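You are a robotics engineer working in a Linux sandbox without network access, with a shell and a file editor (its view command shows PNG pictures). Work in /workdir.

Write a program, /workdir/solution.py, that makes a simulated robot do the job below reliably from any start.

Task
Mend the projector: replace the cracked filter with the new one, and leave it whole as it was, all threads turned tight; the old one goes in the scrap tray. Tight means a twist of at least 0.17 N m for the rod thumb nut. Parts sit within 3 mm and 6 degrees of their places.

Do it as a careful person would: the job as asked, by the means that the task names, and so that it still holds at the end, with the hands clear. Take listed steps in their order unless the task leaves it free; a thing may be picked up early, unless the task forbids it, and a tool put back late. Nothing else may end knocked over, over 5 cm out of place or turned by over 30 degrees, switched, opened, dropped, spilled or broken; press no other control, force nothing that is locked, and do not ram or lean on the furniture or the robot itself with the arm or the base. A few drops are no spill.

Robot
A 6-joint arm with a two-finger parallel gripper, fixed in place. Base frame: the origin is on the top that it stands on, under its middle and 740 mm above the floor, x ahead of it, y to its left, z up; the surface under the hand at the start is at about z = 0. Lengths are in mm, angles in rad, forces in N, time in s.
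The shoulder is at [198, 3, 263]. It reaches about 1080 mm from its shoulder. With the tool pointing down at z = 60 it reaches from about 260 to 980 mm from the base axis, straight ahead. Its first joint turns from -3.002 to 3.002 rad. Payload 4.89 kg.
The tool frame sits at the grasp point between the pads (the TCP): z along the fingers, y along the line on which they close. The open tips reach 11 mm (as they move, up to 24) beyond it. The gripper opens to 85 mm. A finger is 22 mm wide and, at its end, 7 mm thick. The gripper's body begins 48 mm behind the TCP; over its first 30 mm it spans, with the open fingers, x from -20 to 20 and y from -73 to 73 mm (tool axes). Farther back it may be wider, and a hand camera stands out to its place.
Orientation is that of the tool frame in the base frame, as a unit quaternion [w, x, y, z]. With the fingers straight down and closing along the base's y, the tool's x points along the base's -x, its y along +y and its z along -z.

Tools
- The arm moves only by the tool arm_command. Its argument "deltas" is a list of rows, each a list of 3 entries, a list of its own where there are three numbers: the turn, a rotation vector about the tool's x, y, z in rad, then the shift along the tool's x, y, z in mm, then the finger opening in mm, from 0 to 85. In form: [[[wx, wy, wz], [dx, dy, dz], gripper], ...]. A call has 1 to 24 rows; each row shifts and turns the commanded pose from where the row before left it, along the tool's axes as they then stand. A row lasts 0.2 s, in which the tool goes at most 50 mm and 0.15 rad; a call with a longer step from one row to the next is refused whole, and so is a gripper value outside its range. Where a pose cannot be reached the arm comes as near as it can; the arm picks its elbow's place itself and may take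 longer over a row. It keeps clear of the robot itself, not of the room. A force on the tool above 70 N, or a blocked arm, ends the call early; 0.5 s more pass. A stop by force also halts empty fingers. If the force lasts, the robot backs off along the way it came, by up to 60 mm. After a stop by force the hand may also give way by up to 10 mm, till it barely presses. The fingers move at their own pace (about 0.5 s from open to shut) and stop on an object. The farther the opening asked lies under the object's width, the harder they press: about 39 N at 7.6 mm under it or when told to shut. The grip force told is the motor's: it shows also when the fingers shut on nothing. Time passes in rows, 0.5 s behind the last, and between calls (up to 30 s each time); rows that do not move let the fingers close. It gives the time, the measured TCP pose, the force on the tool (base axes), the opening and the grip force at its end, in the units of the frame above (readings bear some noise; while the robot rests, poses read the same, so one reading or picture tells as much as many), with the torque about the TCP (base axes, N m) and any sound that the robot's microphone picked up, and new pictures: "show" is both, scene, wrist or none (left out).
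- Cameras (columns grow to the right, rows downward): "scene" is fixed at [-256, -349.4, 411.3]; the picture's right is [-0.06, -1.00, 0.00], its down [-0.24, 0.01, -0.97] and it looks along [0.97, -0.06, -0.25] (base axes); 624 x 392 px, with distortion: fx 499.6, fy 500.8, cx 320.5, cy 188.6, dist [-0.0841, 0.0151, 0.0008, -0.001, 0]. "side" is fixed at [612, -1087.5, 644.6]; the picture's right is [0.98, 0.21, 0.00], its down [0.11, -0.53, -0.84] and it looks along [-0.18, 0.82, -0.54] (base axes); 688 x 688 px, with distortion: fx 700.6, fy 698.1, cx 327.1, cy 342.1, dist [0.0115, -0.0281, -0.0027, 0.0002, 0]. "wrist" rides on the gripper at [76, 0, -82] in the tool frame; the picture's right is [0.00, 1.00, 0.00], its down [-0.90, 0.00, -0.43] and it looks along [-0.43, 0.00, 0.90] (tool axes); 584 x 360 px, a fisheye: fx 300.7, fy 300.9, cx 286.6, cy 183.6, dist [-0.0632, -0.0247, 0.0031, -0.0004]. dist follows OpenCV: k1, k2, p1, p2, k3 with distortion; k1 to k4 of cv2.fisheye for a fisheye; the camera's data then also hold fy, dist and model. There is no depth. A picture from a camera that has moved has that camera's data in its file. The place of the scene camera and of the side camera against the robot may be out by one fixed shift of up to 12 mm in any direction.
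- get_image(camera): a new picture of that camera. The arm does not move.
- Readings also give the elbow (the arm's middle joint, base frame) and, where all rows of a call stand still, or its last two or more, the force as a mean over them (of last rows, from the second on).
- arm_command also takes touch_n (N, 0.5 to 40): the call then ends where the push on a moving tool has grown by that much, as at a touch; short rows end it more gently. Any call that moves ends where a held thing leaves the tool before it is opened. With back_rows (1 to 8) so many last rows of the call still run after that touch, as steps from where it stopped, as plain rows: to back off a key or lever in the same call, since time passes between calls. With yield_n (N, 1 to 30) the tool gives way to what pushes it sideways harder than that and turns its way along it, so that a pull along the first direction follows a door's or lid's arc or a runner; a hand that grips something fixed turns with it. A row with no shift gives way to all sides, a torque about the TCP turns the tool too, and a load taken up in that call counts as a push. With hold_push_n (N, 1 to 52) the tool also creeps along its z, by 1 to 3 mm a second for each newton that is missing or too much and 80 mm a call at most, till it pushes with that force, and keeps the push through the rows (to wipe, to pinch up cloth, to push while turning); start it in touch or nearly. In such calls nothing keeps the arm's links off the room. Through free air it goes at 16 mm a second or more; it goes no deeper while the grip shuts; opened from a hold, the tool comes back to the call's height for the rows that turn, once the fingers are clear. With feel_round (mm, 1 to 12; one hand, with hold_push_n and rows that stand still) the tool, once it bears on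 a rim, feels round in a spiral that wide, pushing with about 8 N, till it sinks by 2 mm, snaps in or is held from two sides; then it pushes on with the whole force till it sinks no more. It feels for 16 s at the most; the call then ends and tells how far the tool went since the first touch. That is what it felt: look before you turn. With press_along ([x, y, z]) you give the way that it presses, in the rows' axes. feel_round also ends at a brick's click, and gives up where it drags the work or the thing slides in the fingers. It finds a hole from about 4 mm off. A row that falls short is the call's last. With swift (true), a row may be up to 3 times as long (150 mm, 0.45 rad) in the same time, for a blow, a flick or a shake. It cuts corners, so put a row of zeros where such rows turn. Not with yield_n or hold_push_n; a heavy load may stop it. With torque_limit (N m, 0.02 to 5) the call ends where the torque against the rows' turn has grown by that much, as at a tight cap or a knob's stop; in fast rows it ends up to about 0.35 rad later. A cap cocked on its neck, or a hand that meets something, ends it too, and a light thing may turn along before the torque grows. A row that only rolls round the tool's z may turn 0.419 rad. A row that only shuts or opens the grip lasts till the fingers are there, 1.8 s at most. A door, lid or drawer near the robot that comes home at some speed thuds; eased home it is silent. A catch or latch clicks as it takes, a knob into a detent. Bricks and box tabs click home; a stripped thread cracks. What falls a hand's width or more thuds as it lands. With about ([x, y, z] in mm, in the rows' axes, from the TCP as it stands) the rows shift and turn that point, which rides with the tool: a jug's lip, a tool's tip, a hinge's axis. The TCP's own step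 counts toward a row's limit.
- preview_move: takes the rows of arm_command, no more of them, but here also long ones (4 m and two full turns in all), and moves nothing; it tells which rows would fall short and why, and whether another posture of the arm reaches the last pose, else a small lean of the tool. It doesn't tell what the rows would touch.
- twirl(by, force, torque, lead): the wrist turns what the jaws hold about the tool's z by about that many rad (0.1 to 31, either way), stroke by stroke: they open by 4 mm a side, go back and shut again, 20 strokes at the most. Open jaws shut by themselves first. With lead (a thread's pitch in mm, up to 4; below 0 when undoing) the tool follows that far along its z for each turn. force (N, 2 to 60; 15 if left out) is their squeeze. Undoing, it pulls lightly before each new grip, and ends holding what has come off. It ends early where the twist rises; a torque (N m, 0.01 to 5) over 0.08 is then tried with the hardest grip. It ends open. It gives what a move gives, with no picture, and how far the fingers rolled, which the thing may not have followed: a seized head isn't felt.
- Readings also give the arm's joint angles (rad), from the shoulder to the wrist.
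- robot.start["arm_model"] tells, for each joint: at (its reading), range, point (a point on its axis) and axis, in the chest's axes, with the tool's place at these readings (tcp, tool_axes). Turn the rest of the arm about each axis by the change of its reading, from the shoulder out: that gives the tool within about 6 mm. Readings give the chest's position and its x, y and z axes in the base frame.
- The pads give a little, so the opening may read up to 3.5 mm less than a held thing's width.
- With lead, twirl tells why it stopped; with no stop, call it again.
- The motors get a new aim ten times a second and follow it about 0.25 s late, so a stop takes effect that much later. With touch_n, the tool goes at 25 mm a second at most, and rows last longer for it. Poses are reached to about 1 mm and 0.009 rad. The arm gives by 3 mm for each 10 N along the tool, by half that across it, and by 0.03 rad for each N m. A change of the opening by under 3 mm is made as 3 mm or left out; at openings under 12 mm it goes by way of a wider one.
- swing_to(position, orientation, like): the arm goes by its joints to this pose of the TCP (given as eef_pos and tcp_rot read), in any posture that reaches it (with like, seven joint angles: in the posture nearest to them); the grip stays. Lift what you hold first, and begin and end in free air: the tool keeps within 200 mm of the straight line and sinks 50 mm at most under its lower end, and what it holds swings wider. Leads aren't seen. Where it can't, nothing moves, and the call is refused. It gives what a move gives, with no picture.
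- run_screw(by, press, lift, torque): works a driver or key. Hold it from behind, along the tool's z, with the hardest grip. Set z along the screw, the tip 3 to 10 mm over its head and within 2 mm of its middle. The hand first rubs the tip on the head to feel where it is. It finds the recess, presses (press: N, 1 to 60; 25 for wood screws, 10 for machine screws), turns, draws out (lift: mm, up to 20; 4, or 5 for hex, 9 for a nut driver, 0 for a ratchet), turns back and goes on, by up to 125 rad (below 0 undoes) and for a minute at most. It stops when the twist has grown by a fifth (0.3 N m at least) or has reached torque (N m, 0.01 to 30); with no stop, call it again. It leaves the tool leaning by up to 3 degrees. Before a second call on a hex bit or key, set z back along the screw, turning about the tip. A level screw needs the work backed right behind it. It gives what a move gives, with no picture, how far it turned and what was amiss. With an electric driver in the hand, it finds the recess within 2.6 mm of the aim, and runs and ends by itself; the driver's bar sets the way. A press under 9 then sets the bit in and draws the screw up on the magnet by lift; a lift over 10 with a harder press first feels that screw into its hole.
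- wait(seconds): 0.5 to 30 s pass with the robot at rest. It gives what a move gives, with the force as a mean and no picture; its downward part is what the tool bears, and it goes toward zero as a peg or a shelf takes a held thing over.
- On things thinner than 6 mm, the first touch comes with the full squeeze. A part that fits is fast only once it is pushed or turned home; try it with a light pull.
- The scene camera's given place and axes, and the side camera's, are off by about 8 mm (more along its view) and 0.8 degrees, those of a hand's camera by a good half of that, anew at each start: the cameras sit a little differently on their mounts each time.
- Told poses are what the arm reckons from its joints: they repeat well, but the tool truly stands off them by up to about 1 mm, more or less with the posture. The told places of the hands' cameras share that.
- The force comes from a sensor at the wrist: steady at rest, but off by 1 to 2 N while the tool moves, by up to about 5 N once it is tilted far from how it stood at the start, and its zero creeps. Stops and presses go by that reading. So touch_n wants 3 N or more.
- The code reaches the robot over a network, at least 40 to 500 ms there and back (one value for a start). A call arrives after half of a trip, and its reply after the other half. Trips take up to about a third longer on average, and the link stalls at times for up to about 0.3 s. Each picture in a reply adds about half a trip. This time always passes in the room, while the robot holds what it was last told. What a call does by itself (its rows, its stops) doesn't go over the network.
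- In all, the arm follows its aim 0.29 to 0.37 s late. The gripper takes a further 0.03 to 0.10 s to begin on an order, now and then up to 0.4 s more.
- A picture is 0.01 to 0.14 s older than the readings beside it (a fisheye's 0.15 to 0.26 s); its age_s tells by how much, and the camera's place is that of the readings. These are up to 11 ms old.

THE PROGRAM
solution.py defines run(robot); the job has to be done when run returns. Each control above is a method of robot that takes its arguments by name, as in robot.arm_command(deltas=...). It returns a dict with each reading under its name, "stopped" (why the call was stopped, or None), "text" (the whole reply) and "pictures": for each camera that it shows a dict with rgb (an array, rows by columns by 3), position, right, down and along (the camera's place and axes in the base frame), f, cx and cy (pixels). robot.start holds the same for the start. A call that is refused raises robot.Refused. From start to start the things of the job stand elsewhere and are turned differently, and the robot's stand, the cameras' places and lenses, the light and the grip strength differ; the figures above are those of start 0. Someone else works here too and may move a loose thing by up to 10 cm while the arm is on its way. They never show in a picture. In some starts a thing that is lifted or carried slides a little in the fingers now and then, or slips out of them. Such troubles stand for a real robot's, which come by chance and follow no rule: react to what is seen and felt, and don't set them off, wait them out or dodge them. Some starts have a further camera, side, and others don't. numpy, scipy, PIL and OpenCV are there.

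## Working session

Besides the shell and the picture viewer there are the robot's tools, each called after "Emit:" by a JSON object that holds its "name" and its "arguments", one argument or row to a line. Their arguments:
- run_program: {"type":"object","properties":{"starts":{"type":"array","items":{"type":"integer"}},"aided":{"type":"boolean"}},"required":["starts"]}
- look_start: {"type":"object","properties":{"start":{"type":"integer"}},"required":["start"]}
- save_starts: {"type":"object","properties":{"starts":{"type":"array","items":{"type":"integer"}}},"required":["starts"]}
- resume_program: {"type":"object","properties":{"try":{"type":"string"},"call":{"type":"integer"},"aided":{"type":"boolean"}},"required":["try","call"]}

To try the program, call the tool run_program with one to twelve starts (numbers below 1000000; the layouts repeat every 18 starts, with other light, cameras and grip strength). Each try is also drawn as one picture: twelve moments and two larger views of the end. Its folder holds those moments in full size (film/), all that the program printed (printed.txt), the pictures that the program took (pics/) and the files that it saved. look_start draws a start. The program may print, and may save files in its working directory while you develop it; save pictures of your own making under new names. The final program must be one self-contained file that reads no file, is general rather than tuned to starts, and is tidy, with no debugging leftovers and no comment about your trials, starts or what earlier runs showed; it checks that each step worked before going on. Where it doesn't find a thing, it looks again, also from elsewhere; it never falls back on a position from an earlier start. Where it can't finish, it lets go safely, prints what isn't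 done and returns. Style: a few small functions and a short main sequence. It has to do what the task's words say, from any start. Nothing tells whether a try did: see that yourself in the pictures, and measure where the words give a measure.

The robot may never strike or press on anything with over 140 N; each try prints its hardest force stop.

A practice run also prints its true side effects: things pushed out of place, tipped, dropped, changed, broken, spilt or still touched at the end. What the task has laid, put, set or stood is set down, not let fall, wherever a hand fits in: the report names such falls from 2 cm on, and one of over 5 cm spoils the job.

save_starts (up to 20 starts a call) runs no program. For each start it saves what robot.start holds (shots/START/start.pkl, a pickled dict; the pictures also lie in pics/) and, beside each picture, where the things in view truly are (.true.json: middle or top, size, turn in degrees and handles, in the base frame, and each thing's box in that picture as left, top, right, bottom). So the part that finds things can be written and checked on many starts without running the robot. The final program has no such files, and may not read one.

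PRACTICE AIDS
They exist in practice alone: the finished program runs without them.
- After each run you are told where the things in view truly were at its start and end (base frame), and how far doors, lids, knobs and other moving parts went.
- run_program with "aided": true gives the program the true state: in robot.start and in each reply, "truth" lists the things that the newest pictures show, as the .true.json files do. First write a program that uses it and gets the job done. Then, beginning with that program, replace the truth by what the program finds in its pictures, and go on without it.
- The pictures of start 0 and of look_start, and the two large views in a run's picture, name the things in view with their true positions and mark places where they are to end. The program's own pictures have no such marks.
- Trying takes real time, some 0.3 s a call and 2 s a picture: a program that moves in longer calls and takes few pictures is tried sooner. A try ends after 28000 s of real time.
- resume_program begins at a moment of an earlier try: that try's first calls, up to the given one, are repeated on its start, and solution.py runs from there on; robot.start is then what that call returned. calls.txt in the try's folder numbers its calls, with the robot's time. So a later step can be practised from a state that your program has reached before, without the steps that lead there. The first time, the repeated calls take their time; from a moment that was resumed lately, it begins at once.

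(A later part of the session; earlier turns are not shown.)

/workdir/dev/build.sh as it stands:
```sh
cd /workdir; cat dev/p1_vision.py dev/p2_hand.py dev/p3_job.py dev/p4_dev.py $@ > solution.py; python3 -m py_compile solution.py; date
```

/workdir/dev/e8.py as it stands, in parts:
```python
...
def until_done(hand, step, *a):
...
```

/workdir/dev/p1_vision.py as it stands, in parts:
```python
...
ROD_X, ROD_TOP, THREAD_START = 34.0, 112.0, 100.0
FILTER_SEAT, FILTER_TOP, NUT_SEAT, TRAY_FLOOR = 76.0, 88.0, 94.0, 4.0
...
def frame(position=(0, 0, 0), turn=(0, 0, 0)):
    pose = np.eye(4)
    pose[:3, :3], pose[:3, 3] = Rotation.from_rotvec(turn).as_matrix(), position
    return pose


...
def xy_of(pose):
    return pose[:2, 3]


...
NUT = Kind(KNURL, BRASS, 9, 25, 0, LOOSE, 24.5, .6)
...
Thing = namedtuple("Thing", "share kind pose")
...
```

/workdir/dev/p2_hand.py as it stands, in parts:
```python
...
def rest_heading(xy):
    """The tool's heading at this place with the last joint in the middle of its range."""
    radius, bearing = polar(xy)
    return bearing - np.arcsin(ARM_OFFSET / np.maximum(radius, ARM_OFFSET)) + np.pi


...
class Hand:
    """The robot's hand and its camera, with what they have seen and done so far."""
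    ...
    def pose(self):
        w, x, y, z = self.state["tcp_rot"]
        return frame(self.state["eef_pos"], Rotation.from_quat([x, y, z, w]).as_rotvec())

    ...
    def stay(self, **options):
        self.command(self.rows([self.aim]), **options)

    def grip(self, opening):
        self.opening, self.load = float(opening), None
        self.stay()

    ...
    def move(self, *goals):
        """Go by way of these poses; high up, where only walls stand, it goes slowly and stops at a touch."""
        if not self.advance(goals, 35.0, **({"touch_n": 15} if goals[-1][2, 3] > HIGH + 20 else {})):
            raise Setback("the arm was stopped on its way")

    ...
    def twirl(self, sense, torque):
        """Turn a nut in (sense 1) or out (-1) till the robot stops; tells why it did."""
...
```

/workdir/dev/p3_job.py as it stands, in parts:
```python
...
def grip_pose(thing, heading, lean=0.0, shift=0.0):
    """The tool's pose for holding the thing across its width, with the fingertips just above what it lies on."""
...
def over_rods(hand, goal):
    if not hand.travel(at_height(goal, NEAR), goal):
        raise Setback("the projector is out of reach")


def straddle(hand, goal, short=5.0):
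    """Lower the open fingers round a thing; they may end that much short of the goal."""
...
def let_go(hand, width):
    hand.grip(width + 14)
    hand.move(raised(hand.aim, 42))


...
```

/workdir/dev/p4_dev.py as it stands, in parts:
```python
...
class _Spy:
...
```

Emit:
{"name": "run_program", "arguments": {
  "starts": [22,31],
  "aided": true
}}

```text
start 22: the program ran to its end; ended at 813 s after 367 calls; force stops 0; side effects: none; picture: runs/021_start22/film.png
truly, at the start (base frame, mm): grating plate middle [455.0, -161.0, 49.0], turned -45.0 degrees; lens plate middle [455.0, -161.0, 67.0], turned -45.0 degrees; new filter middle [490.0, -319.0, 9.0], turned -81.0 degrees; rod thumb nut middle [431.0, -136.0, 101.0], turned -45.0 degrees; rod thumb nut middle [479.0, -185.0, 101.0], turned -45.0 degrees; cracked filter middle [455.0, -161.0, 85.0], turned -45.0 degrees; scrap tray top [607.0, -235.0, 4.0], turned -45.0 degrees; scrap tray middle [607.0, -235.0, 11.0], turned -45.0 degrees
truly, at the end (base frame, mm): grating plate middle [455.0, -161.0, 49.0], turned -45.0 degrees; lens plate middle [455.0, -161.0, 67.0], turned -45.0 degrees; new filter middle [490.0, -319.0, 9.0], turned -81.0 degrees; rod thumb nut middle [431.0, -136.0, 101.0], turned -81.0 degrees; rod thumb nut middle [479.0, -185.0, 101.0], turned -90.0 degrees; cracked filter middle [455.0, -161.0, 85.0], turned -45.0 degrees; scrap tray top [607.0, -235.0, 4.0], turned -45.0 degrees; scrap tray middle [607.0, -235.0, 11.0], turned -45.0 degrees; projector leaflet middle [701.0, -33.0, 133.0], turned -35.0 degrees; red plug middle [338.0, 126.0, 8.0], turned -45.0 degrees; green plug middle [306.0, 160.0, 8.0], turned -45.0 degrees; yellow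 plug middle [273.0, 193.0, 8.0], turned -45.0 degrees
6.0 [(-1.0, 102.0)] None {}
-1 13 -0.01 (-0.007, 0.004) -172.4 [(3.0, 102.0)] None {}
released (0.02, 0.0) [(3.0, 102.0)]
twirl 0.2 [(89.0, 102.0)] -> [(-61.0, 101.0)] the twist at the wrist rose to the torque asked for 2.74 {}
twirl 0.3 [(25.0, 102.0)] -> [(-79.0, 101.0)] the twist at the wrist rose to the torque asked for 1.885 {}
twirl 0.3 [(3.0, 102.0)] -> [(-83.0, 101.0)] the twist at the wrist rose to the torque asked for 7.871 {}
twirl 0.4 [(-28.0, 101.0)] -> [(-74.0, 101.0)] the twist at the wrist rose to the torque asked for 4.904 {}
twirl 0.4 [(8.0, 102.0)] -> [(-83.0, 101.0)] it turns too hard, or the strokes slip, at about 0.38 N m 7.295 {}
twirl 0.5 [(-32.0, 101.0)] -> [(-82.0, 101.0)] None 7.994 {}
twirl 0.5 [(3.0, 102.0)] -> [(-90.0, 101.0)] None 7.994 {}
open (0.012, 0.004) [(-45.0, 101.0)]
1 0 0.09 (0.048, 0.004) 136.8 [(-48.0, 101.0)] None {}
1 1 0.1 (0.055, 0.011) 133.3 [(-52.0, 101.0)] None {}
1 2 0.13 (0.045, 0.005) 129.9 [(-55.0, 101.0)] None {}
1 3 0.16 (0.075, 0.015) 126.7 [(-59.0, 101.0)] None {}
1 4 0.19 (0.045, 0.021) 123.0 [(-62.0, 101.0)] None {}
1 5 0.19 (0.083, 0.011) 119.5 [(-66.0, 101.0)] None {}
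1 6 0.24 (0.065, 0.035) 116.2 [(-69.0, 101.0)] None {}
1 7 0.25 (0.115, 0.055) 112.7 [(-72.0, 101.0)] None {}
1 8 0.3 (0.057, 0.041) 109.2 [(-74.0, 101.0)] None {}
1 9 0.26 (0.065, 0.056) 106.0 [(-75.0, 101.0)] None {}
1 10 0.2 (0.02, 0.062) 102.3 [(-75.0, 101.0)] None {}
1 11 0.17 (-0.015, 0.059) 98.6 [(-75.0, 101.0)] None {}
1 12 0.15 (0.043, 0.033) 95.6 [(-75.0, 101.0)] None {}
1 13 0.21 (0.077, 0.029) 92.1 [(-75.0, 101.0)] None {}
1 14 0.29 (0.117, 0.025) 88.9 [(-76.0, 101.0)] None {}
1 15 0.26 (0.09, 0.028) 85.3 [(-76.0, 101.0)] None {}
1 16 0.27 (0.09, 0.035) 81.8 [(-77.0, 101.0)] None {}
1 17 0.21 (0.08, 0.024) 78.2 [(-77.0, 101.0)] None {}
1 18 0.18 (0.062, 0.043) 74.9 [(-77.0, 101.0)] None {}
1 19 0.22 (0.08, 0.037) 71.4 [(-77.0, 101.0)] None {}
1 20 0.28 (0.095, 0.018) 68.2 [(-78.0, 101.0)] None {}
1 21 0.33 (0.122, 0.025) 64.7 [(-79.0, 101.0)] None {}
1 22 0.31 (0.145, 0.043) 61.3 [(-79.0, 101.0)] None {}
1 23 0.29 (0.1, 0.041) 57.9 [(-80.0, 101.0)] None {}
1 24 0.24 (0.065, 0.027) 54.4 [(-80.0, 101.0)] None {}
1 25 0.14 (0.025, 0.04) 50.7 [(-80.0, 101.0)] None {}
1 26 0.12 (-0.02, 0.037) 47.3 [(-80.0, 101.0)] None {}
1 27 0.16 (0.01, 0.052) 43.9 [(-80.0, 101.0)] None {}
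1 28 0.25 (0.098, 0.042) 40.4 [(-80.0, 101.0)] None {}
1 29 0.26 (0.115, 0.034) 37.0 [(-81.0, 101.0)] None {}
released (-0.002, 0.004) [(-81.0, 101.0)]

start 31: the program ran to its end; ended at 632 s after 369 calls; force stops 0; side effects: none; picture: runs/021_start31/film.png
truly, at the start (base frame, mm): grating plate middle [634.0, 9.0, 49.0], turned 0.0 degrees; lens plate middle [634.0, 9.0, 67.0], turned 0.0 degrees; new filter middle [730.0, -104.0, 9.0], turned -37.0 degrees; rod thumb nut middle [600.0, 9.0, 102.0], turned 0.0 degrees; rod thumb nut middle [668.0, 9.0, 102.0], turned 0.0 degrees; cracked filter middle [634.0, 9.0, 85.0], turned 0.0 degrees; scrap tray top [793.0, 64.0, 4.0], turned 0.0 degrees; red plug middle [348.0, 128.0, 8.0], turned 0.0 degrees; green plug middle [301.0, 130.0, 8.0], turned 0.0 degrees; projector leaflet middle [764.0, 277.0, 133.0], turned 2.0 degrees; scrap tray middle [793.0, 64.0, 11.0], turned 0.0 degrees; yellow plug middle [254.0, 130.0, 8.0], turned 0.0 degrees
truly, at the end (base frame, mm): grating plate middle [634.0, 9.0, 49.0], turned 0.0 degrees; lens plate middle [634.0, 9.0, 67.0], turned 0.0 degrees; new filter middle [730.0, -104.0, 9.0], turned -37.0 degrees; rod thumb nut middle [600.0, 9.0, 101.0], turned -37.0 degrees; rod thumb nut middle [668.0, 9.0, 101.0], turned -36.0 degrees; cracked filter middle [634.0, 9.0, 85.0], turned 0.0 degrees; scrap tray top [793.0, 64.0, 4.0], turned 0.0 degrees; scrap tray middle [793.0, 64.0, 11.0], turned 0.0 degrees; projector leaflet middle [764.0, 277.0, 133.0], turned 2.0 degrees; red plug middle [348.0, 128.0, 8.0], turned 0.0 degrees; green plug middle [301.0, 130.0, 8.0], turned 0.0 degrees; yellow plug middle [254.0, 130.0, 8.0], turned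 0.0 degrees
.7 [(49.0, 102.0)] None {}
released (-0.01, 0.006) [(49.0, 102.0)]
twirl 0.2 [(134.0, 102.0)] -> [(-26.0, 101.0)] the twist at the wrist rose to the torque asked for 2.74 {}
twirl 0.3 [(59.0, 102.0)] -> [(-33.0, 101.0)] the twist at the wrist rose to the torque asked for 1.85 {}
twirl 0.3 [(43.0, 102.0)] -> [(-37.0, 101.0)] the twist at the wrist rose to the torque asked for 6.999 {}
twirl 0.4 [(23.0, 102.0)] -> [(-37.0, 101.0)] it turns too hard, or the strokes slip, at about 0.32 N m 7.138 {}
twirl 0.4 [(-10.0, 101.0)] -> [(-33.0, 101.0)] it turns too hard, or the strokes slip, at about 0.37 N m 1.745 {}
twirl 0.5 [(37.0, 102.0)] -> [(-34.0, 101.0)] it turns too hard, or the strokes slip, at about 0.35 N m 4.102 {}
twirl 0.5 [(34.0, 102.0)] -> [(-37.0, 101.0)] None 7.994 {}
open (0.022, 0.007) [(0.0, 102.0)]
1 0 0.11 (0.06, 0.007) 163.4 [(-3.0, 102.0)] None {}
1 1 0.14 (0.062, 0.004) 159.8 [(-7.0, 101.0)] None {}
1 2 0.15 (0.07, 0.007) 156.5 [(-10.0, 101.0)] None {}
1 3 0.1 (0.07, 0.044) 152.9 [(-13.0, 101.0)] None {}
1 4 0.14 (0.068, 0.043) 149.3 [(-17.0, 101.0)] None {}
1 5 0.21 (0.055, 0.042) 146.2 [(-20.0, 101.0)] None {}
1 6 0.23 (0.037, 0.025) 142.6 [(-23.0, 101.0)] None {}
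1 7 0.3 (0.083, 0.031) 139.1 [(-26.0, 101.0)] None {}
1 8 0.31 (0.14, 0.032) 135.8 [(-29.0, 101.0)] None {}
1 9 0.31 (0.125, 0.011) 132.4 [(-31.0, 101.0)] None {}
1 10 0.3 (0.145, 0.03) 128.9 [(-31.0, 101.0)] None {}
1 11 0.25 (0.103, 0.041) 125.4 [(-31.0, 101.0)] None {}
1 12 0.22 (0.087, 0.011) 121.8 [(-32.0, 101.0)] None {}
1 13 0.22 (0.09, 0.028) 118.3 [(-32.0, 101.0)] None {}
1 14 0.27 (0.107, 0.025) 115.4 [(-32.0, 101.0)] None {}
1 15 0.33 (0.122, 0.031) 111.8 [(-33.0, 101.0)] None {}
1 16 0.37 (0.158, 0.035) 108.4 [(-34.0, 101.0)] None {}
1 17 0.35 (0.13, 0.046) 104.7 [(-34.0, 101.0)] None {}
1 18 0.29 (0.1, 0.066) 101.3 [(-34.0, 101.0)] None {}
1 19 0.22 (0.11, 0.056) 97.7 [(-35.0, 101.0)] None {}
1 20 0.2 (0.003, 0.029) 94.1 [(-35.0, 101.0)] None {}
1 21 0.17 (0.035, 0.029) 91.0 [(-35.0, 101.0)] None {}
1 22 0.2 (0.08, 0.054) 87.5 [(-35.0, 101.0)] None {}
1 23 0.31 (0.11, 0.012) 84.3 [(-35.0, 101.0)] None {}
1 24 0.31 (0.133, 0.026) 80.9 [(-36.0, 101.0)] None {}
1 25 0.28 (0.123, 0.063) 77.3 [(-36.0, 101.0)] None {}
1 26 0.15 (0.055, 0.03) 73.7 [(-36.0, 101.0)] None {}
1 27 0.21 (0.048, 0.04) 70.3 [(-36.0, 101.0)] None {}
1 28 0.24 (0.077, 0.027) 67.0 [(-37.0, 101.0)] None {}
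1 29 0.32 (0.13, 0.043) 63.6 [(-37.0, 101.0)] None {}
released (0.015, 0.008) [(-37.0, 101.0)]
```

```bash
cd /workdir; for s in 22 31; do head -17 runs/021_start$s/printed.txt; done; grep -h "^#.* grip " runs/01[468]_*/log.txt | awk '{print FILENAME, $4, $5}' | head -0; for r in runs/01[1246]_*; do echo $r $(grep -h " grip " $r/log.txt | awk '{printf "%s/%s ", $4,$5}' | cut -c1-100) ; done;  grep -h "twirl the twist\|too hard" runs/01[124]_*/log.txt runs/020*/log.txt | cut -d' ' -f3- | sed 's/\[.*//' | sort | uniq -c | sort -rn | head -60
```

```text
open (0.017, 0.005) [(-45.0, 101.0)]
-1 0 -0.06 (-0.005, 0.005) 142.8 [(-42.0, 101.0)] None {}
-1 1 -0.05 (0.0, 0.007) 146.4 [(-38.0, 101.0)] None {}
-1 2 -0.04 (0.0, 0.007) 149.7 [(-35.0, 101.0)] None {}
-1 3 -0.03 (-0.003, 0.004) 153.2 [(-31.0, 101.0)] None {}
-1 4 -0.03 (0.003, 0.008) 156.3 [(-28.0, 101.0)] None {}
-1 5 -0.02 (0.005, 0.005) 159.9 [(-25.0, 102.0)] None {}
-1 6 -0.03 (-0.003, 0.004) 163.4 [(-21.0, 102.0)] None {}
-1 7 -0.01 (0.013, 0.004) 166.8 [(-18.0, 102.0)] None {}
-1 8 0.0 (0.018, 0.008) 170.2 [(-14.0, 102.0)] None {}
-1 9 0.0 (0.02, 0.0) 173.8 [(-11.0, 102.0)] None {}
-1 10 0.0 (0.01, 0.007) 177.1 [(-8.0, 102.0)] None {}
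-1 11 0.0 (0.015, 0.009) -179.2 [(-4.0, 102.0)] None {}
-1 12 0.0 (0.0, 0.007) -176.0 [(-1.0, 102.0)] None {}
-1 13 -0.01 (-0.007, 0.004) -172.4 [(3.0, 102.0)] None {}
released (0.02, 0.0) [(3.0, 102.0)]
twirl 0.2 [(89.0, 102.0)] -> [(-61.0, 101.0)] the twist at the wrist rose to the torque asked for 2.74 {}
open (0.007, 0.005) [(0.0, 102.0)]
-1 0 -0.08 (-0.033, 0.004) 171.5 [(3.0, 102.0)] None {}
-1 1 -0.09 (-0.023, 0.004) 174.8 [(7.0, 102.0)] None {}
-1 2 -0.05 (-0.017, 0.008) 178.2 [(10.0, 102.0)] None {}
-1 3 -0.05 (-0.023, 0.004) -178.2 [(14.0, 102.0)] None {}
-1 4 -0.06 (-0.02, 0.0) -174.7 [(17.0, 102.0)] None {}
-1 5 -0.04 (-0.007, 0.008) -171.4 [(21.0, 102.0)] None {}
-1 6 -0.03 (-0.017, 0.004) -168.1 [(24.0, 102.0)] None {}
-1 7 -0.04 (-0.007, 0.008) -164.3 [(28.0, 102.0)] None {}
-1 8 -0.03 (-0.02, 0.01) -161.2 [(31.0, 102.0)] None {}
-1 9 -0.03 (-0.018, 0.004) -157.6 [(35.0, 102.0)] None {}
-1 10 -0.02 (-0.015, 0.011) -154.0 [(38.0, 102.0)] None {}
-1 11 -0.02 (-0.005, 0.009) -150.6 [(42.0, 102.0)] None {}
-1 12 -0.02 (-0.013, 0.008) -147.4 [(45.0, 102.0)] None {}
-1 13 -0.02 (0.003, 0.008) -143.7 [(49.0, 102.0)] None {}
released (-0.01, 0.006) [(49.0, 102.0)]
twirl 0.2 [(134.0, 102.0)] -> [(-26.0, 101.0)] the twist at the wrist rose to the torque asked for 2.74 {}
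runs/011_start10 24.3/35.1 24.3/34.6 44.1/29.0 44.1/30.8 44.1/27.6
runs/011_start12 24.8/35.9 24.4/36.1 44.0/29.7 44.0/31.0 44.0/29.5 44.0/30.0 44.0/30.3 44.0/32.4 44.0/31.9 44.0/36.2
runs/011_start17 24.5/37.6 24.7/36.8 43.9/31.3 43.9/33.0 43.9/31.8 43.9/38.2 43.9/29.9 43.9/34.0
runs/011_start5 24.4/42.6 24.4/42.9 44.0/35.4 44.0/35.7 44.0/42.2
runs/011_start6 24.4/36.9 24.8/36.8 43.9/30.0 43.9/31.9 43.9/30.6 43.9/29.8 43.9/32.4 43.9/33.2 43.9/29.8 43.9/33.0
runs/011_start9 24.4/41.8 24.4/41.6 44.1/35.1 44.1/41.6 36.8/5.4 44.1/36.7
runs/012_start10 24.3/34.7 24.3/34.9 44.1/28.4 44.1/30.9
runs/012_start12
runs/012_start17 24.5/37.4 24.5/37.8 43.9/31.1 43.9/33.4 24.5/37.4 24.5/31.2
runs/012_start5 24.8/42.8 24.8/42.6 44.0/34.5 44.0/38.1 25.2/42.0 24.8/36.5
runs/012_start6 24.8/36.7 24.8/36.7 43.9/29.5 43.9/32.4 43.9/32.8 43.9/33.0 43.9/29.7 43.9/32.6 43.9/29.0 43.9/32.0
runs/012_start9 24.4/41.8 24.4/41.9 44.1/33.8 44.1/33.3 44.1/33.4 44.1/33.9 24.8/41.7 24.4/35.2
runs/014_start22 24.4/39.1 24.4/39.2 43.9/33.5 43.9/32.3 24.8/33.9 24.8/31.9
runs/014_start23 24.3/37.6 24.3/37.7 44.1/31.3 44.1/31.3 24.3/31.6 24.3/36.9
runs/014_start24 24.8/41.5 24.8/42.1 44.0/35.2 44.0/34.7 24.8/34.8 24.8/41.5
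runs/014_start26 24.7/32.8 24.4/32.9 43.9/26.8 43.9/27.6 24.4/28.4 24.7/32.6
runs/014_start28 24.9/41.9 24.3/41.8 44.1/36.5 44.1/35.0 24.3/41.8 24.9/41.6
runs/014_start30 24.4/37.7 24.8/37.6 44.0/31.3 44.0/31.6 24.8/37.7 24.4/37.0
runs/014_start31 24.8/35.0 24.8/35.0 43.9/29.1 43.9/29.1 24.8/30.7 24.8/34.7
runs/014_start32 24.4/40.6 24.4/40.8 43.9/34.1 43.9/33.5 24.4/40.2 24.4/40.6
runs/016_start24 24.8/42.1 24.8/42.1 44.0/34.7 44.0/42.2 44.0/34.7 44.0/35.0 44.9/42.0 44.0/36.7
runs/016_start28 24.3/41.1 24.3/41.8 44.1/36.8
runs/016_start29 24.7/33.7 24.7/33.5 43.9/28.3 43.9/33.7 43.9/33.6 43.9/28.4 43.9/28.3 43.9/28.7 43.9/28.1 24.7/29.5
runs/016_start32 24.4/40.9 24.4/40.5 43.9/33.6 43.9/33.4 24.4/40.4 0.0/31.7 24.4/41.2 24.7/35.1 25.2/41.2 24.4/33.1 2
      3 twirl the twist at the wrist rose to the torque asked for 4.01 
      3 twirl the twist at the wrist rose to the torque asked for 3.94 
      3 twirl the twist at the wrist rose to the torque asked for 3.93 
      2 twirl the twist at the wrist rose to the torque asked for 4.38 
      2 twirl the twist at the wrist rose to the torque asked for 4.24 
      2 twirl the twist at the wrist rose to the torque asked for 3.98 
      1 twirl the twist at the wrist rose to the torque asked for 8.24 
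      1 twirl the twist at the wrist rose to the torque asked for 7.52 
      1 twirl the twist at the wrist rose to the torque asked for 7.35 
      1 twirl the twist at the wrist rose to the torque asked for 4.4 
      1 twirl the twist at the wrist rose to the torque asked for 4.35 
      1 twirl the twist at the wrist rose to the torque asked for 4.26 
      1 twirl the twist at the wrist rose to the torque asked for 4.19 
      1 twirl the twist at the wrist rose to the torque asked for 4.1 
      1 twirl the twist at the wrist rose to the torque asked for 4.03 
      1 twirl the twist at the wrist rose to the torque asked for 4.0 
      1 twirl it turns too hard, or the strokes slip, at about 0.51 N m -3.6 
      1 twirl it turns too hard, or the strokes slip, at about 0.50 N m -3.6 
      1 twirl it turns too hard, or the strokes slip, at about 0.47 N m -2.22 
      1 twirl it turns too hard, or the strokes slip, at about 0.46 N m -5.71 
      1 twirl it turns too hard, or the strokes slip, at about 0.42 N m -6.65 
      1 twirl it turns too hard, or the strokes slip, at about 0.42 N m -5.17 
```

```bash
cd /workdir; cat > dev/e9.py <<'P'


def run(robot):
    hand = Hand(_Spy(robot))
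    projector = until_done(hand, find_projector).pose
    rng = np.random.default_rng(1)
    for x in (-ROD_X, ROD_X):
        seat = projector @ frame((x, 0, NUT_SEAT))
        def yaw():
            hand.stay(show="wrist")
            return [t["yaw"] for t in hand.state["truth"] if "nut" in t["name"] and np.linalg.norm(t["centre"][:2] - xy_of(seat)) < 5][0]
        goal = grip_pose(Thing(1, NUT, seat), rest_heading(xy_of(seat)))
        hand.grip(38)
        over_rods(hand, goal)
        straddle(hand, goal)
        zero = yaw()
        def tw(by, torque):
            r = hand.robot.twirl(by=by, lead=np.sign(by), force=30, torque=torque)
            hand.state = r; hand.aim = hand.pose(); hand.opening = 38.0
            return r
        for k in range(5):
            tw(-rng.uniform(2.5, 5), 1.0)
            out = []
            for _ in range(2):
                r = tw(31, .3)
                out.append(((zero - yaw() + 180) % 360 - 180, (r["stopped"] or "None")[-14:], round(r["fingers rolled"], 1)))
            print(out)
            hand.move(goal)
        hand.grip(0)
        print("force", hand.state["finger_force"])
        let_go(hand, 24.5)
P
sh dev/build.sh dev/e9.py
```

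```text
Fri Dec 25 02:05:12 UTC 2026
```

Emit:
{"name": "run_program", "arguments": {
  "starts": [22,23,24,26,30,32],
  "aided": true
}}

```text
start 22: the program ran to its end; ended at 857 s after 111 calls; force stops 0; side effects: none; picture: runs/022_start22/film.png
truly, at the start (base frame, mm): grating plate middle [455.0, -161.0, 49.0], turned -45.0 degrees; lens plate middle [455.0, -161.0, 67.0], turned -45.0 degrees; new filter middle [490.0, -319.0, 9.0], turned -81.0 degrees; rod thumb nut middle [431.0, -136.0, 101.0], turned -45.0 degrees; rod thumb nut middle [479.0, -185.0, 101.0], turned -45.0 degrees; cracked filter middle [455.0, -161.0, 85.0], turned -45.0 degrees; scrap tray top [607.0, -235.0, 4.0], turned -45.0 degrees; scrap tray middle [607.0, -235.0, 11.0], turned -45.0 degrees
truly, at the end (base frame, mm): grating plate middle [455.0, -161.0, 49.0], turned -45.0 degrees; lens plate middle [455.0, -161.0, 67.0], turned -45.0 degrees; new filter middle [490.0, -319.0, 9.0], turned -81.0 degrees; rod thumb nut middle [431.0, -136.0, 101.0], turned -77.0 degrees; rod thumb nut middle [479.0, -185.0, 101.0], turned -78.0 degrees; cracked filter middle [455.0, -161.0, 85.0], turned -45.0 degrees; scrap tray top [607.0, -235.0, 4.0], turned -45.0 degrees; scrap tray middle [607.0, -235.0, 11.0], turned -45.0 degrees; projector leaflet middle [701.0, -33.0, 133.0], turned -35.0 degrees; red plug middle [338.0, 126.0, 8.0], turned -45.0 degrees; green plug middle [306.0, 160.0, 8.0], turned -45.0 degrees; yellow plug middle [273.0, 193.0, 8.0], turned -45.0 degrees
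[(30.0, 'rque asked for', 4.2), (32.0, 'rque asked for', 0.1)]
[(20.0, 'rque asked for', 4.8), (30.0, 'rque asked for', 0.0)]
[(31.0, 'rque asked for', 2.4), (32.0, 'rque asked for', 0.3)]
[(27.0, 'rque asked for', 4.8), (32.0, 'rque asked for', 0.0)]
[(33.0, 'rque asked for', 3.1), (33.0, 'rque asked for', 0.3)]
force 38.4
[(33.0, 'rque asked for', 3.8), (38.0, 'rque asked for', 3.9)]
[(32.0, 'rque asked for', 3.2), (32.0, 'rque asked for', 0.0)]
[(33.0, 'rque asked for', 3.3), (34.0, 'rque asked for', 0.1)]
[(34.0, 'rque asked for', 4.0), (41.0, 'None', 11.5)]
[(28.0, 'rque asked for', 0.8), (33.0, 'rque asked for', 0.0)]
force 38.7

start 23: the program ran to its end; ended at 745 s after 108 calls; force stops 1, the hardest at 70 N; side effects: none; picture: runs/022_start23/film.png
truly, at the start (base frame, mm): grating plate middle [258.0, -285.0, 49.0], turned -90.0 degrees; lens plate middle [258.0, -285.0, 67.0], turned -90.0 degrees; new filter middle [80.0, -404.0, 9.0], turned -179.0 degrees; rod thumb nut middle [258.0, -251.0, 101.0], turned -90.0 degrees; rod thumb nut middle [258.0, -319.0, 101.0], turned -90.0 degrees; cracked filter middle [258.0, -285.0, 85.0], turned -90.0 degrees; scrap tray top [209.0, -445.0, 4.0], turned -8.0 degrees; projector leaflet middle [467.0, -266.0, 133.0], turned -81.0 degrees
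truly, at the end (base frame, mm): grating plate middle [258.0, -285.0, 49.0], turned -90.0 degrees; lens plate middle [258.0, -285.0, 67.0], turned -90.0 degrees; new filter middle [80.0, -404.0, 9.0], turned -179.0 degrees; rod thumb nut middle [258.0, -251.0, 101.0], turned -126.0 degrees; rod thumb nut middle [258.0, -319.0, 101.0], turned -121.0 degrees; cracked filter middle [258.0, -285.0, 85.0], turned -90.0 degrees; scrap tray top [209.0, -445.0, 4.0], turned -8.0 degrees; projector leaflet middle [467.0, -266.0, 133.0], turned -81.0 degrees; scrap tray middle [209.0, -445.0, 11.0], turned -8.0 degrees; red plug middle [378.0, 0.0, 8.0], turned -90.0 degrees; green plug middle [379.0, 47.0, 8.0], turned -90.0 degrees; yellow plug middle [379.0, 94.0, 8.0], turned -90.0 degrees
[(35.0, 'rque asked for', 4.2), (35.0, 'rque asked for', 0.2)]
[(31.0, 'rque asked for', 3.6), (32.0, 'rque asked for', 0.3)]
[(33.0, 'rque asked for', 2.3), (33.0, 'rque asked for', 0.3)]
[(37.0, 'rque asked for', 7.5), (37.0, 'rque asked for', 0.0)]
[(31.0, 'rque asked for', 2.0), (31.0, 'rque asked for', 0.0)]
force 38.7
[(35.0, 'rque asked for', 4.0), (35.0, 'rque asked for', 0.0)]
[(28.0, 'rque asked for', 3.3), (32.0, 'rque asked for', 0.0)]
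[(36.0, 'rque asked for', 3.3), (37.0, 'rque asked for', 2.8)]
[(30.0, 'rque asked for', 2.3), (34.0, 'rque asked for', 0.0)]
[(35.0, 'e measured one', 2.2), (36.0, 'rque asked for', 0.3)]
force 38.0

start 24: the program ran to its end; ended at 704 s after 108 calls; force stops 0; side effects: none; picture: runs/022_start24/film.png
truly, at the start (base frame, mm): grating plate middle [525.0, -302.0, 49.0], turned -45.0 degrees; lens plate middle [525.0, -302.0, 67.0], turned -45.0 degrees; new filter middle [594.0, -249.0, 9.0], turned 146.0 degrees; rod thumb nut middle [501.0, -278.0, 102.0], turned -45.0 degrees; rod thumb nut middle [549.0, -326.0, 102.0], turned -45.0 degrees; cracked filter middle [525.0, -302.0, 85.0], turned -45.0 degrees; scrap tray top [677.0, -376.0, 4.0], turned -45.0 degrees
truly, at the end (base frame, mm): grating plate middle [525.0, -302.0, 49.0], turned -45.0 degrees; lens plate middle [525.0, -302.0, 67.0], turned -45.0 degrees; new filter middle [594.0, -249.0, 9.0], turned 146.0 degrees; rod thumb nut middle [501.0, -278.0, 101.0], turned -80.0 degrees; rod thumb nut middle [549.0, -326.0, 101.0], turned -80.0 degrees; cracked filter middle [525.0, -302.0, 85.0], turned -45.0 degrees; scrap tray top [677.0, -376.0, 4.0], turned -45.0 degrees; scrap tray middle [677.0, -376.0, 11.0], turned -45.0 degrees; projector leaflet middle [729.0, -151.0, 133.0], turned -43.0 degrees; red plug middle [409.0, -16.0, 8.0], turned -45.0 degrees; green plug middle [377.0, 19.0, 8.0], turned -45.0 degrees; yellow plug middle [343.0, 52.0, 8.0], turned -45.0 degrees
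[(32.0, 'rque asked for', 4.2), (35.0, 'rque asked for', 0.0)]
[(35.0, 'rque asked for', 4.7), (35.0, 'rque asked for', 0.0)]
[(28.0, 'rque asked for', 2.6), (37.0, 'rque asked for', 0.0)]
[(34.0, 'rque asked for', 4.7), (35.0, 'rque asked for', 0.0)]
[(33.0, 'rque asked for', 3.1), (35.0, 'rque asked for', 0.0)]
force 41.6
[(31.0, 'rque asked for', 4.0), (35.0, 'rque asked for', 0.0)]
[(36.0, 'rque asked for', 4.4), (36.0, 'rque asked for', 0.0)]
[(35.0, 'rque asked for', 3.3), (36.0, 'rque asked for', 0.0)]
[(34.0, 'rque asked for', 3.7), (36.0, 'rque asked for', 0.0)]
[(33.0, 'rque asked for', 2.2), (35.0, 'rque asked for', 0.0)]
force 42.2

start 26: the program ran to its end; ended at 1013 s after 107 calls; force stops 0; side effects: none; picture: runs/022_start26/film.png
truly, at the start (base frame, mm): grating plate middle [490.0, -125.0, 49.0], turned -45.0 degrees; lens plate middle [490.0, -125.0, 67.0], turned -45.0 degrees; new filter middle [499.0, -253.0, 9.0], turned -83.0 degrees; rod thumb nut middle [466.0, -101.0, 101.0], turned -45.0 degrees; rod thumb nut middle [514.0, -149.0, 101.0], turned -45.0 degrees; cracked filter middle [490.0, -125.0, 85.0], turned -45.0 degrees; scrap tray top [642.0, -199.0, 4.0], turned -45.0 degrees; projector leaflet middle [770.0, -1.0, 133.0], turned -41.0 degrees; scrap tray middle [642.0, -199.0, 11.0], turned -45.0 degrees; red plug middle [373.0, 161.0, 8.0], turned -45.0 degrees; green plug middle [341.0, 196.0, 8.0], turned -45.0 degrees
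truly, at the end (base frame, mm): grating plate middle [490.0, -125.0, 49.0], turned -45.0 degrees; lens plate middle [490.0, -125.0, 67.0], turned -45.0 degrees; new filter middle [499.0, -253.0, 9.0], turned -83.0 degrees; rod thumb nut middle [466.0, -101.0, 101.0], turned -78.0 degrees; rod thumb nut middle [514.0, -149.0, 101.0], turned -75.0 degrees; cracked filter middle [490.0, -125.0, 85.0], turned -45.0 degrees; scrap tray top [642.0, -199.0, 4.0], turned -45.0 degrees; scrap tray middle [642.0, -199.0, 11.0], turned -45.0 degrees; red plug middle [373.0, 161.0, 8.0], turned -45.0 degrees; projector leaflet middle [770.0, -1.0, 133.0], turned -41.0 degrees; green plug middle [341.0, 196.0, 8.0], turned -45.0 degrees; yellow plug middle [308.0, 229.0, 8.0], turned -45.0 degrees
[(35.0, 'rque asked for', 7.7), (40.0, 'None', 8.5)]
[(35.0, 'rque asked for', 5.4), (35.0, 'rque asked for', 0.3)]
[(31.0, 'rque asked for', 2.8), (35.0, 'rque asked for', 2.5)]
[(30.0, 'rque asked for', 3.5), (31.0, 'rque asked for', 0.3)]
[(27.0, 'rque asked for', 6.1), (30.0, 'rque asked for', 0.3)]
force 32.9
[(35.0, 'rque asked for', 3.9), (38.0, 'rque asked for', 4.2)]
[(29.0, 'rque asked for', 3.3), (30.0, 'rque asked for', 0.0)]
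[(35.0, 'rque asked for', 3.8), (36.0, 'rque asked for', 0.7)]
[(35.0, 'rque asked for', 9.8), (37.0, 'rque asked for', 3.0)]
[(33.0, 'rque asked for', 1.9), (33.0, 'rque asked for', 0.0)]
force 32.9

start 30: the program ran to its end; ended at 710 s after 111 calls; force stops 0; side effects: none; picture: runs/022_start30/film.png
truly, at the start (base frame, mm): grating plate middle [258.0, -585.0, 49.0], turned -90.0 degrees; lens plate middle [258.0, -585.0, 67.0], turned -90.0 degrees; new filter middle [335.0, -517.0, 9.0], turned 146.0 degrees; rod thumb nut middle [258.0, -551.0, 101.0], turned -90.0 degrees; rod thumb nut middle [258.0, -619.0, 101.0], turned -90.0 degrees; cracked filter middle [258.0, -585.0, 85.0], turned -90.0 degrees; scrap tray top [228.0, -802.0, 4.0], turned -105.0 degrees; projector leaflet middle [544.0, -616.0, 133.0], turned -101.0 degrees; red plug middle [378.0, -300.0, 8.0], turned -90.0 degrees; scrap tray middle [228.0, -802.0, 11.0], turned -105.0 degrees; green plug middle [380.0, -253.0, 8.0], turned -90.0 degrees
truly, at the end (base frame, mm): grating plate middle [258.0, -585.0, 49.0], turned -90.0 degrees; lens plate middle [258.0, -585.0, 67.0], turned -90.0 degrees; new filter middle [335.0, -517.0, 9.0], turned 146.0 degrees; rod thumb nut middle [258.0, -551.0, 101.0], turned -123.0 degrees; rod thumb nut middle [258.0, -619.0, 101.0], turned -120.0 degrees; cracked filter middle [258.0, -585.0, 85.0], turned -90.0 degrees; scrap tray top [228.0, -802.0, 4.0], turned -105.0 degrees; projector leaflet middle [544.0, -616.0, 133.0], turned -101.0 degrees; scrap tray middle [228.0, -802.0, 11.0], turned -105.0 degrees; red plug middle [378.0, -300.0, 8.0], turned -90.0 degrees; green plug middle [380.0, -253.0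, 8.0], turned -90.0 degrees; yellow plug middle [380.0, -206.0, 8.0], turned -90.0 degrees
[(29.0, 'rque asked for', 4.2), (33.0, 'rque asked for', 0.0)]
[(32.0, 'rque asked for', 4.8), (33.0, 'rque asked for', 0.2)]
[(35.0, 'rque asked for', 2.9), (35.0, 'rque asked for', 0.0)]
[(33.0, 'rque asked for', 3.7), (32.0, 'rque asked for', 0.0)]
[(25.0, 'rque asked for', 3.4), (30.0, 'rque asked for', 0.0)]
force 38.2
[(35.0, 'rque asked for', 4.0), (36.0, 'rque asked for', 0.0)]
[(32.0, 'rque asked for', 3.3), (32.0, 'rque asked for', 0.0)]
[(33.0, 'rque asked for', 3.4), (33.0, 'rque asked for', 0.3)]
[(33.0, 'rque asked for', 4.1), (34.0, 'rque asked for', 0.0)]
[(32.0, 'rque asked for', 1.9), (33.0, 'rque asked for', 0.0)]
force 37.6

start 32: the program ran to its end; ended at 831 s after 108 calls; force stops 1, the hardest at 70 N; side effects: none; picture: runs/022_start32/film.png
truly, at the start (base frame, mm): grating plate middle [384.0, -90.0, 49.0], turned -45.0 degrees; lens plate middle [384.0, -90.0, 67.0], turned -45.0 degrees; new filter middle [345.0, -270.0, 9.0], turned 7.0 degrees; rod thumb nut middle [360.0, -66.0, 101.0], turned -45.0 degrees; rod thumb nut middle [408.0, -114.0, 101.0], turned -45.0 degrees; cracked filter middle [384.0, -90.0, 85.0], turned -45.0 degrees; scrap tray top [536.0, -164.0, 4.0], turned -45.0 degrees; projector leaflet middle [601.0, 50.0, 133.0], turned -46.0 degrees; scrap tray middle [536.0, -164.0, 11.0], turned -45.0 degrees; red plug middle [267.0, 196.0, 8.0], turned -45.0 degrees
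truly, at the end (base frame, mm): grating plate middle [384.0, -90.0, 49.0], turned -45.0 degrees; lens plate middle [384.0, -90.0, 67.0], turned -45.0 degrees; new filter middle [345.0, -270.0, 9.0], turned 7.0 degrees; rod thumb nut middle [360.0, -66.0, 101.0], turned -86.0 degrees; rod thumb nut middle [408.0, -114.0, 101.0], turned -75.0 degrees; cracked filter middle [384.0, -90.0, 85.0], turned -45.0 degrees; scrap tray top [536.0, -164.0, 4.0], turned -45.0 degrees; scrap tray middle [536.0, -164.0, 11.0], turned -45.0 degrees; projector leaflet middle [601.0, 50.0, 133.0], turned -46.0 degrees; red plug middle [267.0, 196.0, 8.0], turned -45.0 degrees; green plug middle [235.0, 231.0, 8.0], turned -45.0 degrees; yellow plug middle [202.0, 264.0, 8.0], turned -45.0 degrees
[(35.0, 'rque asked for', 4.2), (36.0, 'rque asked for', 0.3)]
[(33.0, 'rque asked for', 3.6), (33.0, 'rque asked for', 0.3)]
[(35.0, 'rque asked for', 2.8), (35.0, 'rque asked for', 0.0)]
[(33.0, 'rque asked for', 3.5), (34.0, 'rque asked for', 0.3)]
[(20.0, 'rque asked for', 3.2), (30.0, 'rque asked for', 0.0)]
force 41.1
[(36.0, 'e measured one', 3.9), (36.0, 'rque asked for', 0.3)]
[(32.0, 'rque asked for', 3.3), (40.0, 'None', 11.3)]
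[(33.0, 'rque asked for', 2.3), (35.0, 'rque asked for', 0.7)]
[(28.0, 'rque asked for', 3.4), (33.0, 'rque asked for', 0.5)]
[(33.0, 'rque asked for', 2.2), (41.0, 'rque asked for', 10.8)]
force 41.4
```

```bash
cd /workdir; for s in 23 32; do grep -B4 -A2 "passed its limit" runs/022_start$s/trace.txt | cut -c1-520; echo; done; grep -h "too hard" -B2 runs/020_start31/trace.txt | cut -c1-480
```

```text
99 arm_command {'deltas': (5, 38.0)} {'stopped': None, 'clock': 699.8, 'eef_pos': [257.8, -251.1, 119.9], 'tcp_rot': [-0.001, 0.616, 0.788, 0.001], 'wrist_force': [0.3, 0.1, 1.3], 'moment': [0.0, 0.03, 0.02], 'grip_width': 36.9, 'finger_force': 0.0}
   truth [('new filter', [80.0, -404.0, 9.0], -179.0, 0), ('rod thumb nut', [258.0, -251.0, 101.0], -124.0, 0), ('rod thumb nut', [258.0, -319.0, 101.0], -121.0, 0), ('cracked filter', [258.0, -285.0, 85.0], -90.0, 0), ('scrap tray', None, -8.0, None), ('scrap tray', [209.0, -445.0, 11.0], -8.0, 0)]
100 twirl {'by': -2.568897783107671, 'lead': np.float64(-1.0), 'force': 30, 'torque': 1.0} {'stopped': None, 'clock': 710.8, 'eef_pos': [258.2, -250.4, 120.4], 'tcp_rot': [-0.002, -0.579, 0.816, 0.0], 'wrist_force': [0.7, -0.1, 0.4], 'mean force': [0.45, 0.03, 0.43], 'moment': [0.01, 0.09, 0.01], 'grip_width': 37.6, 'finger_force': 0.1, 'fingers rolled': -2.566, 'strokes': 2}
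   truth [('new filter', [80.0, -404.0, 9.0], -179.0, 0), ('rod thumb nut', [258.0, -251.0, 102.0], 10.0, 0), ('rod thumb nut', [258.0, -319.0, 101.0], -121.0, 0), ('cracked filter', [258.0, -285.0, 85.0], -90.0, 0), ('scrap tray', None, -8.0, None), ('scrap tray', [209.0, -445.0, 11.0], -8.0, 0)]
101 twirl {'by': 31, 'lead': np.int64(1), 'force': 30, 'torque': 0.3} {'stopped': 'the force on the tool passed its limit at 70 N (the readings are from after the stop); the commanded pose is now the measured one', 'clock': 722.2, 'eef_pos': [258.4, -250.9, 119.4], 'tcp_rot': [-0.002, 0.052, 0.999, 0.001], 'wrist_force': [0.9, -1.6, 0.6], 'moment': [0.13, -0.02, -0.01], 'grip_width': 24.7, 'finger_force': 37.7, 'stops so far': '1, the hardest at 70 N', 'fingers rolled': 2.234, 'strokes': 2}
   truth [('new filter', [80.0, -404.0, 9.0], -179.0, 0), ('rod thumb nut', [258.0, -251.0, 101.0], -125.0, 0), ('rod thumb nut', [258.0, -319.0, 101.0], -121.0, 0), ('cracked filter', [258.0, -285.0, 85.0], -90.0, 0), ('scrap tray', None, -8.0, None), ('scrap tray', [209.0, -445.0, 11.0], -8.0, 0)]
102 arm_command {'deltas': (1, 38.0), 'show': 'wrist'} {'stopped': None, 'clock': 723.6, 'eef_pos': [258.4, -250.9, 119.4], 'tcp_rot': [-0.002, 0.051, 0.999, 0.0], 'wrist_force': [0.4, 0.1, 0.2], 'mean force': [0.46, -0.15, -0.05], 'moment': [-0.02, 0.04, 0.02], 'grip_width': 38.4, 'finger_force': 0.1, 'stops so far': '1, the hardest at 70 N'}

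75 arm_command {'deltas': (1, 38.0), 'show': 'wrist'} {'stopped': None, 'clock': 395.4, 'eef_pos': [361.0, -66.4, 120.5], 'tcp_rot': [0.0, 0.326, 0.945, 0.0], 'wrist_force': [0.3, -0.3, 0.6], 'mean force': [0.18, -0.35, 0.74], 'moment': [0.03, 0.04, 0.01], 'grip_width': 38.5, 'finger_force': 0.1}
   truth [('new filter', [345.0, -270.0, 9.0], 7.0, 0), ('rod thumb nut', [360.0, -66.0, 101.0], -45.0, 0), ('rod thumb nut', [408.0, -114.0, 101.0], -75.0, 0), ('cracked filter', [384.0, -90.0, 85.0], -45.0, 0), ('scrap tray', None, -45.0, None), ('scrap tray', [536.0, -164.0, 11.0], -45.0, 0)]
76 twirl {'by': -3.5583161224314392, 'lead': np.float64(-1.0), 'force': 30, 'torque': 1.0} {'stopped': None, 'clock': 419.4, 'eef_pos': [360.1, -65.8, 121.1], 'tcp_rot': [0.002, 0.118, 0.993, 0.0], 'wrist_force': [0.3, -0.4, 0.4], 'mean force': [0.37, -0.24, 0.21], 'moment': [0.05, 0.05, 0.01], 'grip_width': 37.7, 'finger_force': 0.0, 'fingers rolled': -3.56, 'strokes': 3}
   truth [('new filter', [345.0, -270.0, 9.0], 7.0, 0), ('rod thumb nut', [360.0, -66.0, 102.0], 158.0, 0), ('rod thumb nut', [408.0, -114.0, 101.0], -75.0, 0), ('cracked filter', [384.0, -90.0, 85.0], -45.0, 0), ('scrap tray', None, -45.0, None), ('scrap tray', [536.0, -164.0, 11.0], -45.0, 0)]
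77 twirl {'by': 31, 'lead': np.int64(1), 'force': 30, 'torque': 0.3} {'stopped': 'the force on the tool passed its limit at 70 N (the readings are from after the stop); the commanded pose is now the measured one', 'clock': 442.0, 'eef_pos': [360.7, -66.1, 119.7], 'tcp_rot': [0.004, 0.091, 0.996, 0.003], 'wrist_force': [2.1, 0.2, -2.2], 'moment': [-0.05, 0.09, 0.05], 'grip_width': 24.7, 'finger_force': 39.4, 'stops so far': '1, the hardest at 70 N', 'fingers rolled': 3.927, 'strokes': 3}
   truth [('new filter', [345.0, -270.0, 9.0], 7.0, 0), ('rod thumb nut', [360.0, -66.0, 101.0], -81.0, 0), ('rod thumb nut', [408.0, -114.0, 101.0], -75.0, 0), ('cracked filter', [384.0, -90.0, 85.0], -45.0, 0), ('scrap tray', None, -45.0, None), ('scrap tray', [536.0, -164.0, 11.0], -45.0, 0)]
78 arm_command {'deltas': (1, 38.0), 'show': 'wrist'} {'stopped': None, 'clock': 443.0, 'eef_pos': [360.6, -65.9, 120.6], 'tcp_rot': [0.004, 0.091, 0.996, 0.004], 'wrist_force': [-0.3, -0.2, -0.1], 'mean force': [-0.22, -0.03, -0.12], 'moment': [0.02, -0.05, 0.01], 'grip_width': 37.7, 'finger_force': 0.1, 'stops so far': '1, the hardest at 70 N'}

47 twirl {'by': -31, 'lead': -1.0, 'force': 30, 'torque': 0.8} {'stopped': None, 'clock': 480.4, 'eef_pos': [668.1, 9.4, 130.1], 'tcp_rot': [-0.008, -0.389, 0.921, -0.001], 'wrist_force': [0.4, -0.8, 1.2], 'mean force': [0.58, -0.79, 1.27], 'moment': [0.12, 0.04, 0.01], 'grip_width': 37.4, 'finger_force': 0.1, 'fingers rolled': -7.714, 'strokes': 7}
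   truth [('new filter', [730.0, -104.0, 9.0], -37.0, 0), ('rod thumb nut', [600.0, 9.0, 102.0], 0.0, 0), ('rod thumb nut', [668.0, 9.0, 108.0], -150.0, 0), ('cracked filter', [634.0, 9.0, 85.0], 0.0, 0), ('scrap tray', None, 0.0, None), ('scrap tray', [793.0, 64.0, 11.0], 0.0, 0)]
48 twirl {'by': -31, 'lead': -1.0, 'force': 30, 'torque': 0.8} {'stopped': 'it turns too hard, or the strokes slip, at about 0.42 N m', 'clock': 535.3, 'eef_pos': [668.5, 8.9, 130.8], 'tcp_rot': [-0.012, -0.07, 0.997, -0.004], 'wrist_force': [0.5, -1.0, 0.8], 'mean force': [0.6, -0.84, 0.84], 'moment': [0.16, 0.06, 0.01], 'grip_width': 37.4, 'finger_force': 0.1, 'fingers rolled': -5.166, 'strokes': 7}
--
67 arm_command {'deltas': (7, 38.5), 'touch_n': 7.0} {'stopped': None, 'clock': 561.1, 'eef_pos': [667.3, 9.4, 127.1], 'tcp_rot': [-0.001, 0.105, 0.995, -0.001], 'wrist_force': [0.2, -0.7, 1.4], 'moment': [0.12, 0.03, 0.02], 'grip_width': 38.5, 'finger_force': 0.1}
   truth [('new filter', [730.0, -104.0, 9.0], -37.0, 0), ('rod thumb nut', [600.0, 9.0, 102.0], 0.0, 0), ('rod thumb nut', [668.0, 9.0, 108.0], -153.0, 0), ('cracked filter', [634.0, 9.0, 85.0], 0.0, 0), ('scrap tray', None, 0.0, None), ('scrap tray', [793.0, 64.0, 11.0], 0.0, 0)]
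68 twirl {'by': -31, 'lead': -1.0, 'force': 30, 'torque': 0.8} {'stopped': 'it turns too hard, or the strokes slip, at about 0.42 N m', 'clock': 620.7, 'eef_pos': [667.9, 9.3, 127.9], 'tcp_rot': [0.006, -0.428, 0.904, 0.005], 'wrist_force': [0.4, -1.0, 1.3], 'mean force': [0.25, -1.02, 1.14], 'moment': [0.16, 0.04, 0.01], 'grip_width': 38.2, 'finger_force': 0.1, 'fingers rolled': -6.65, 'strokes': 7}
```

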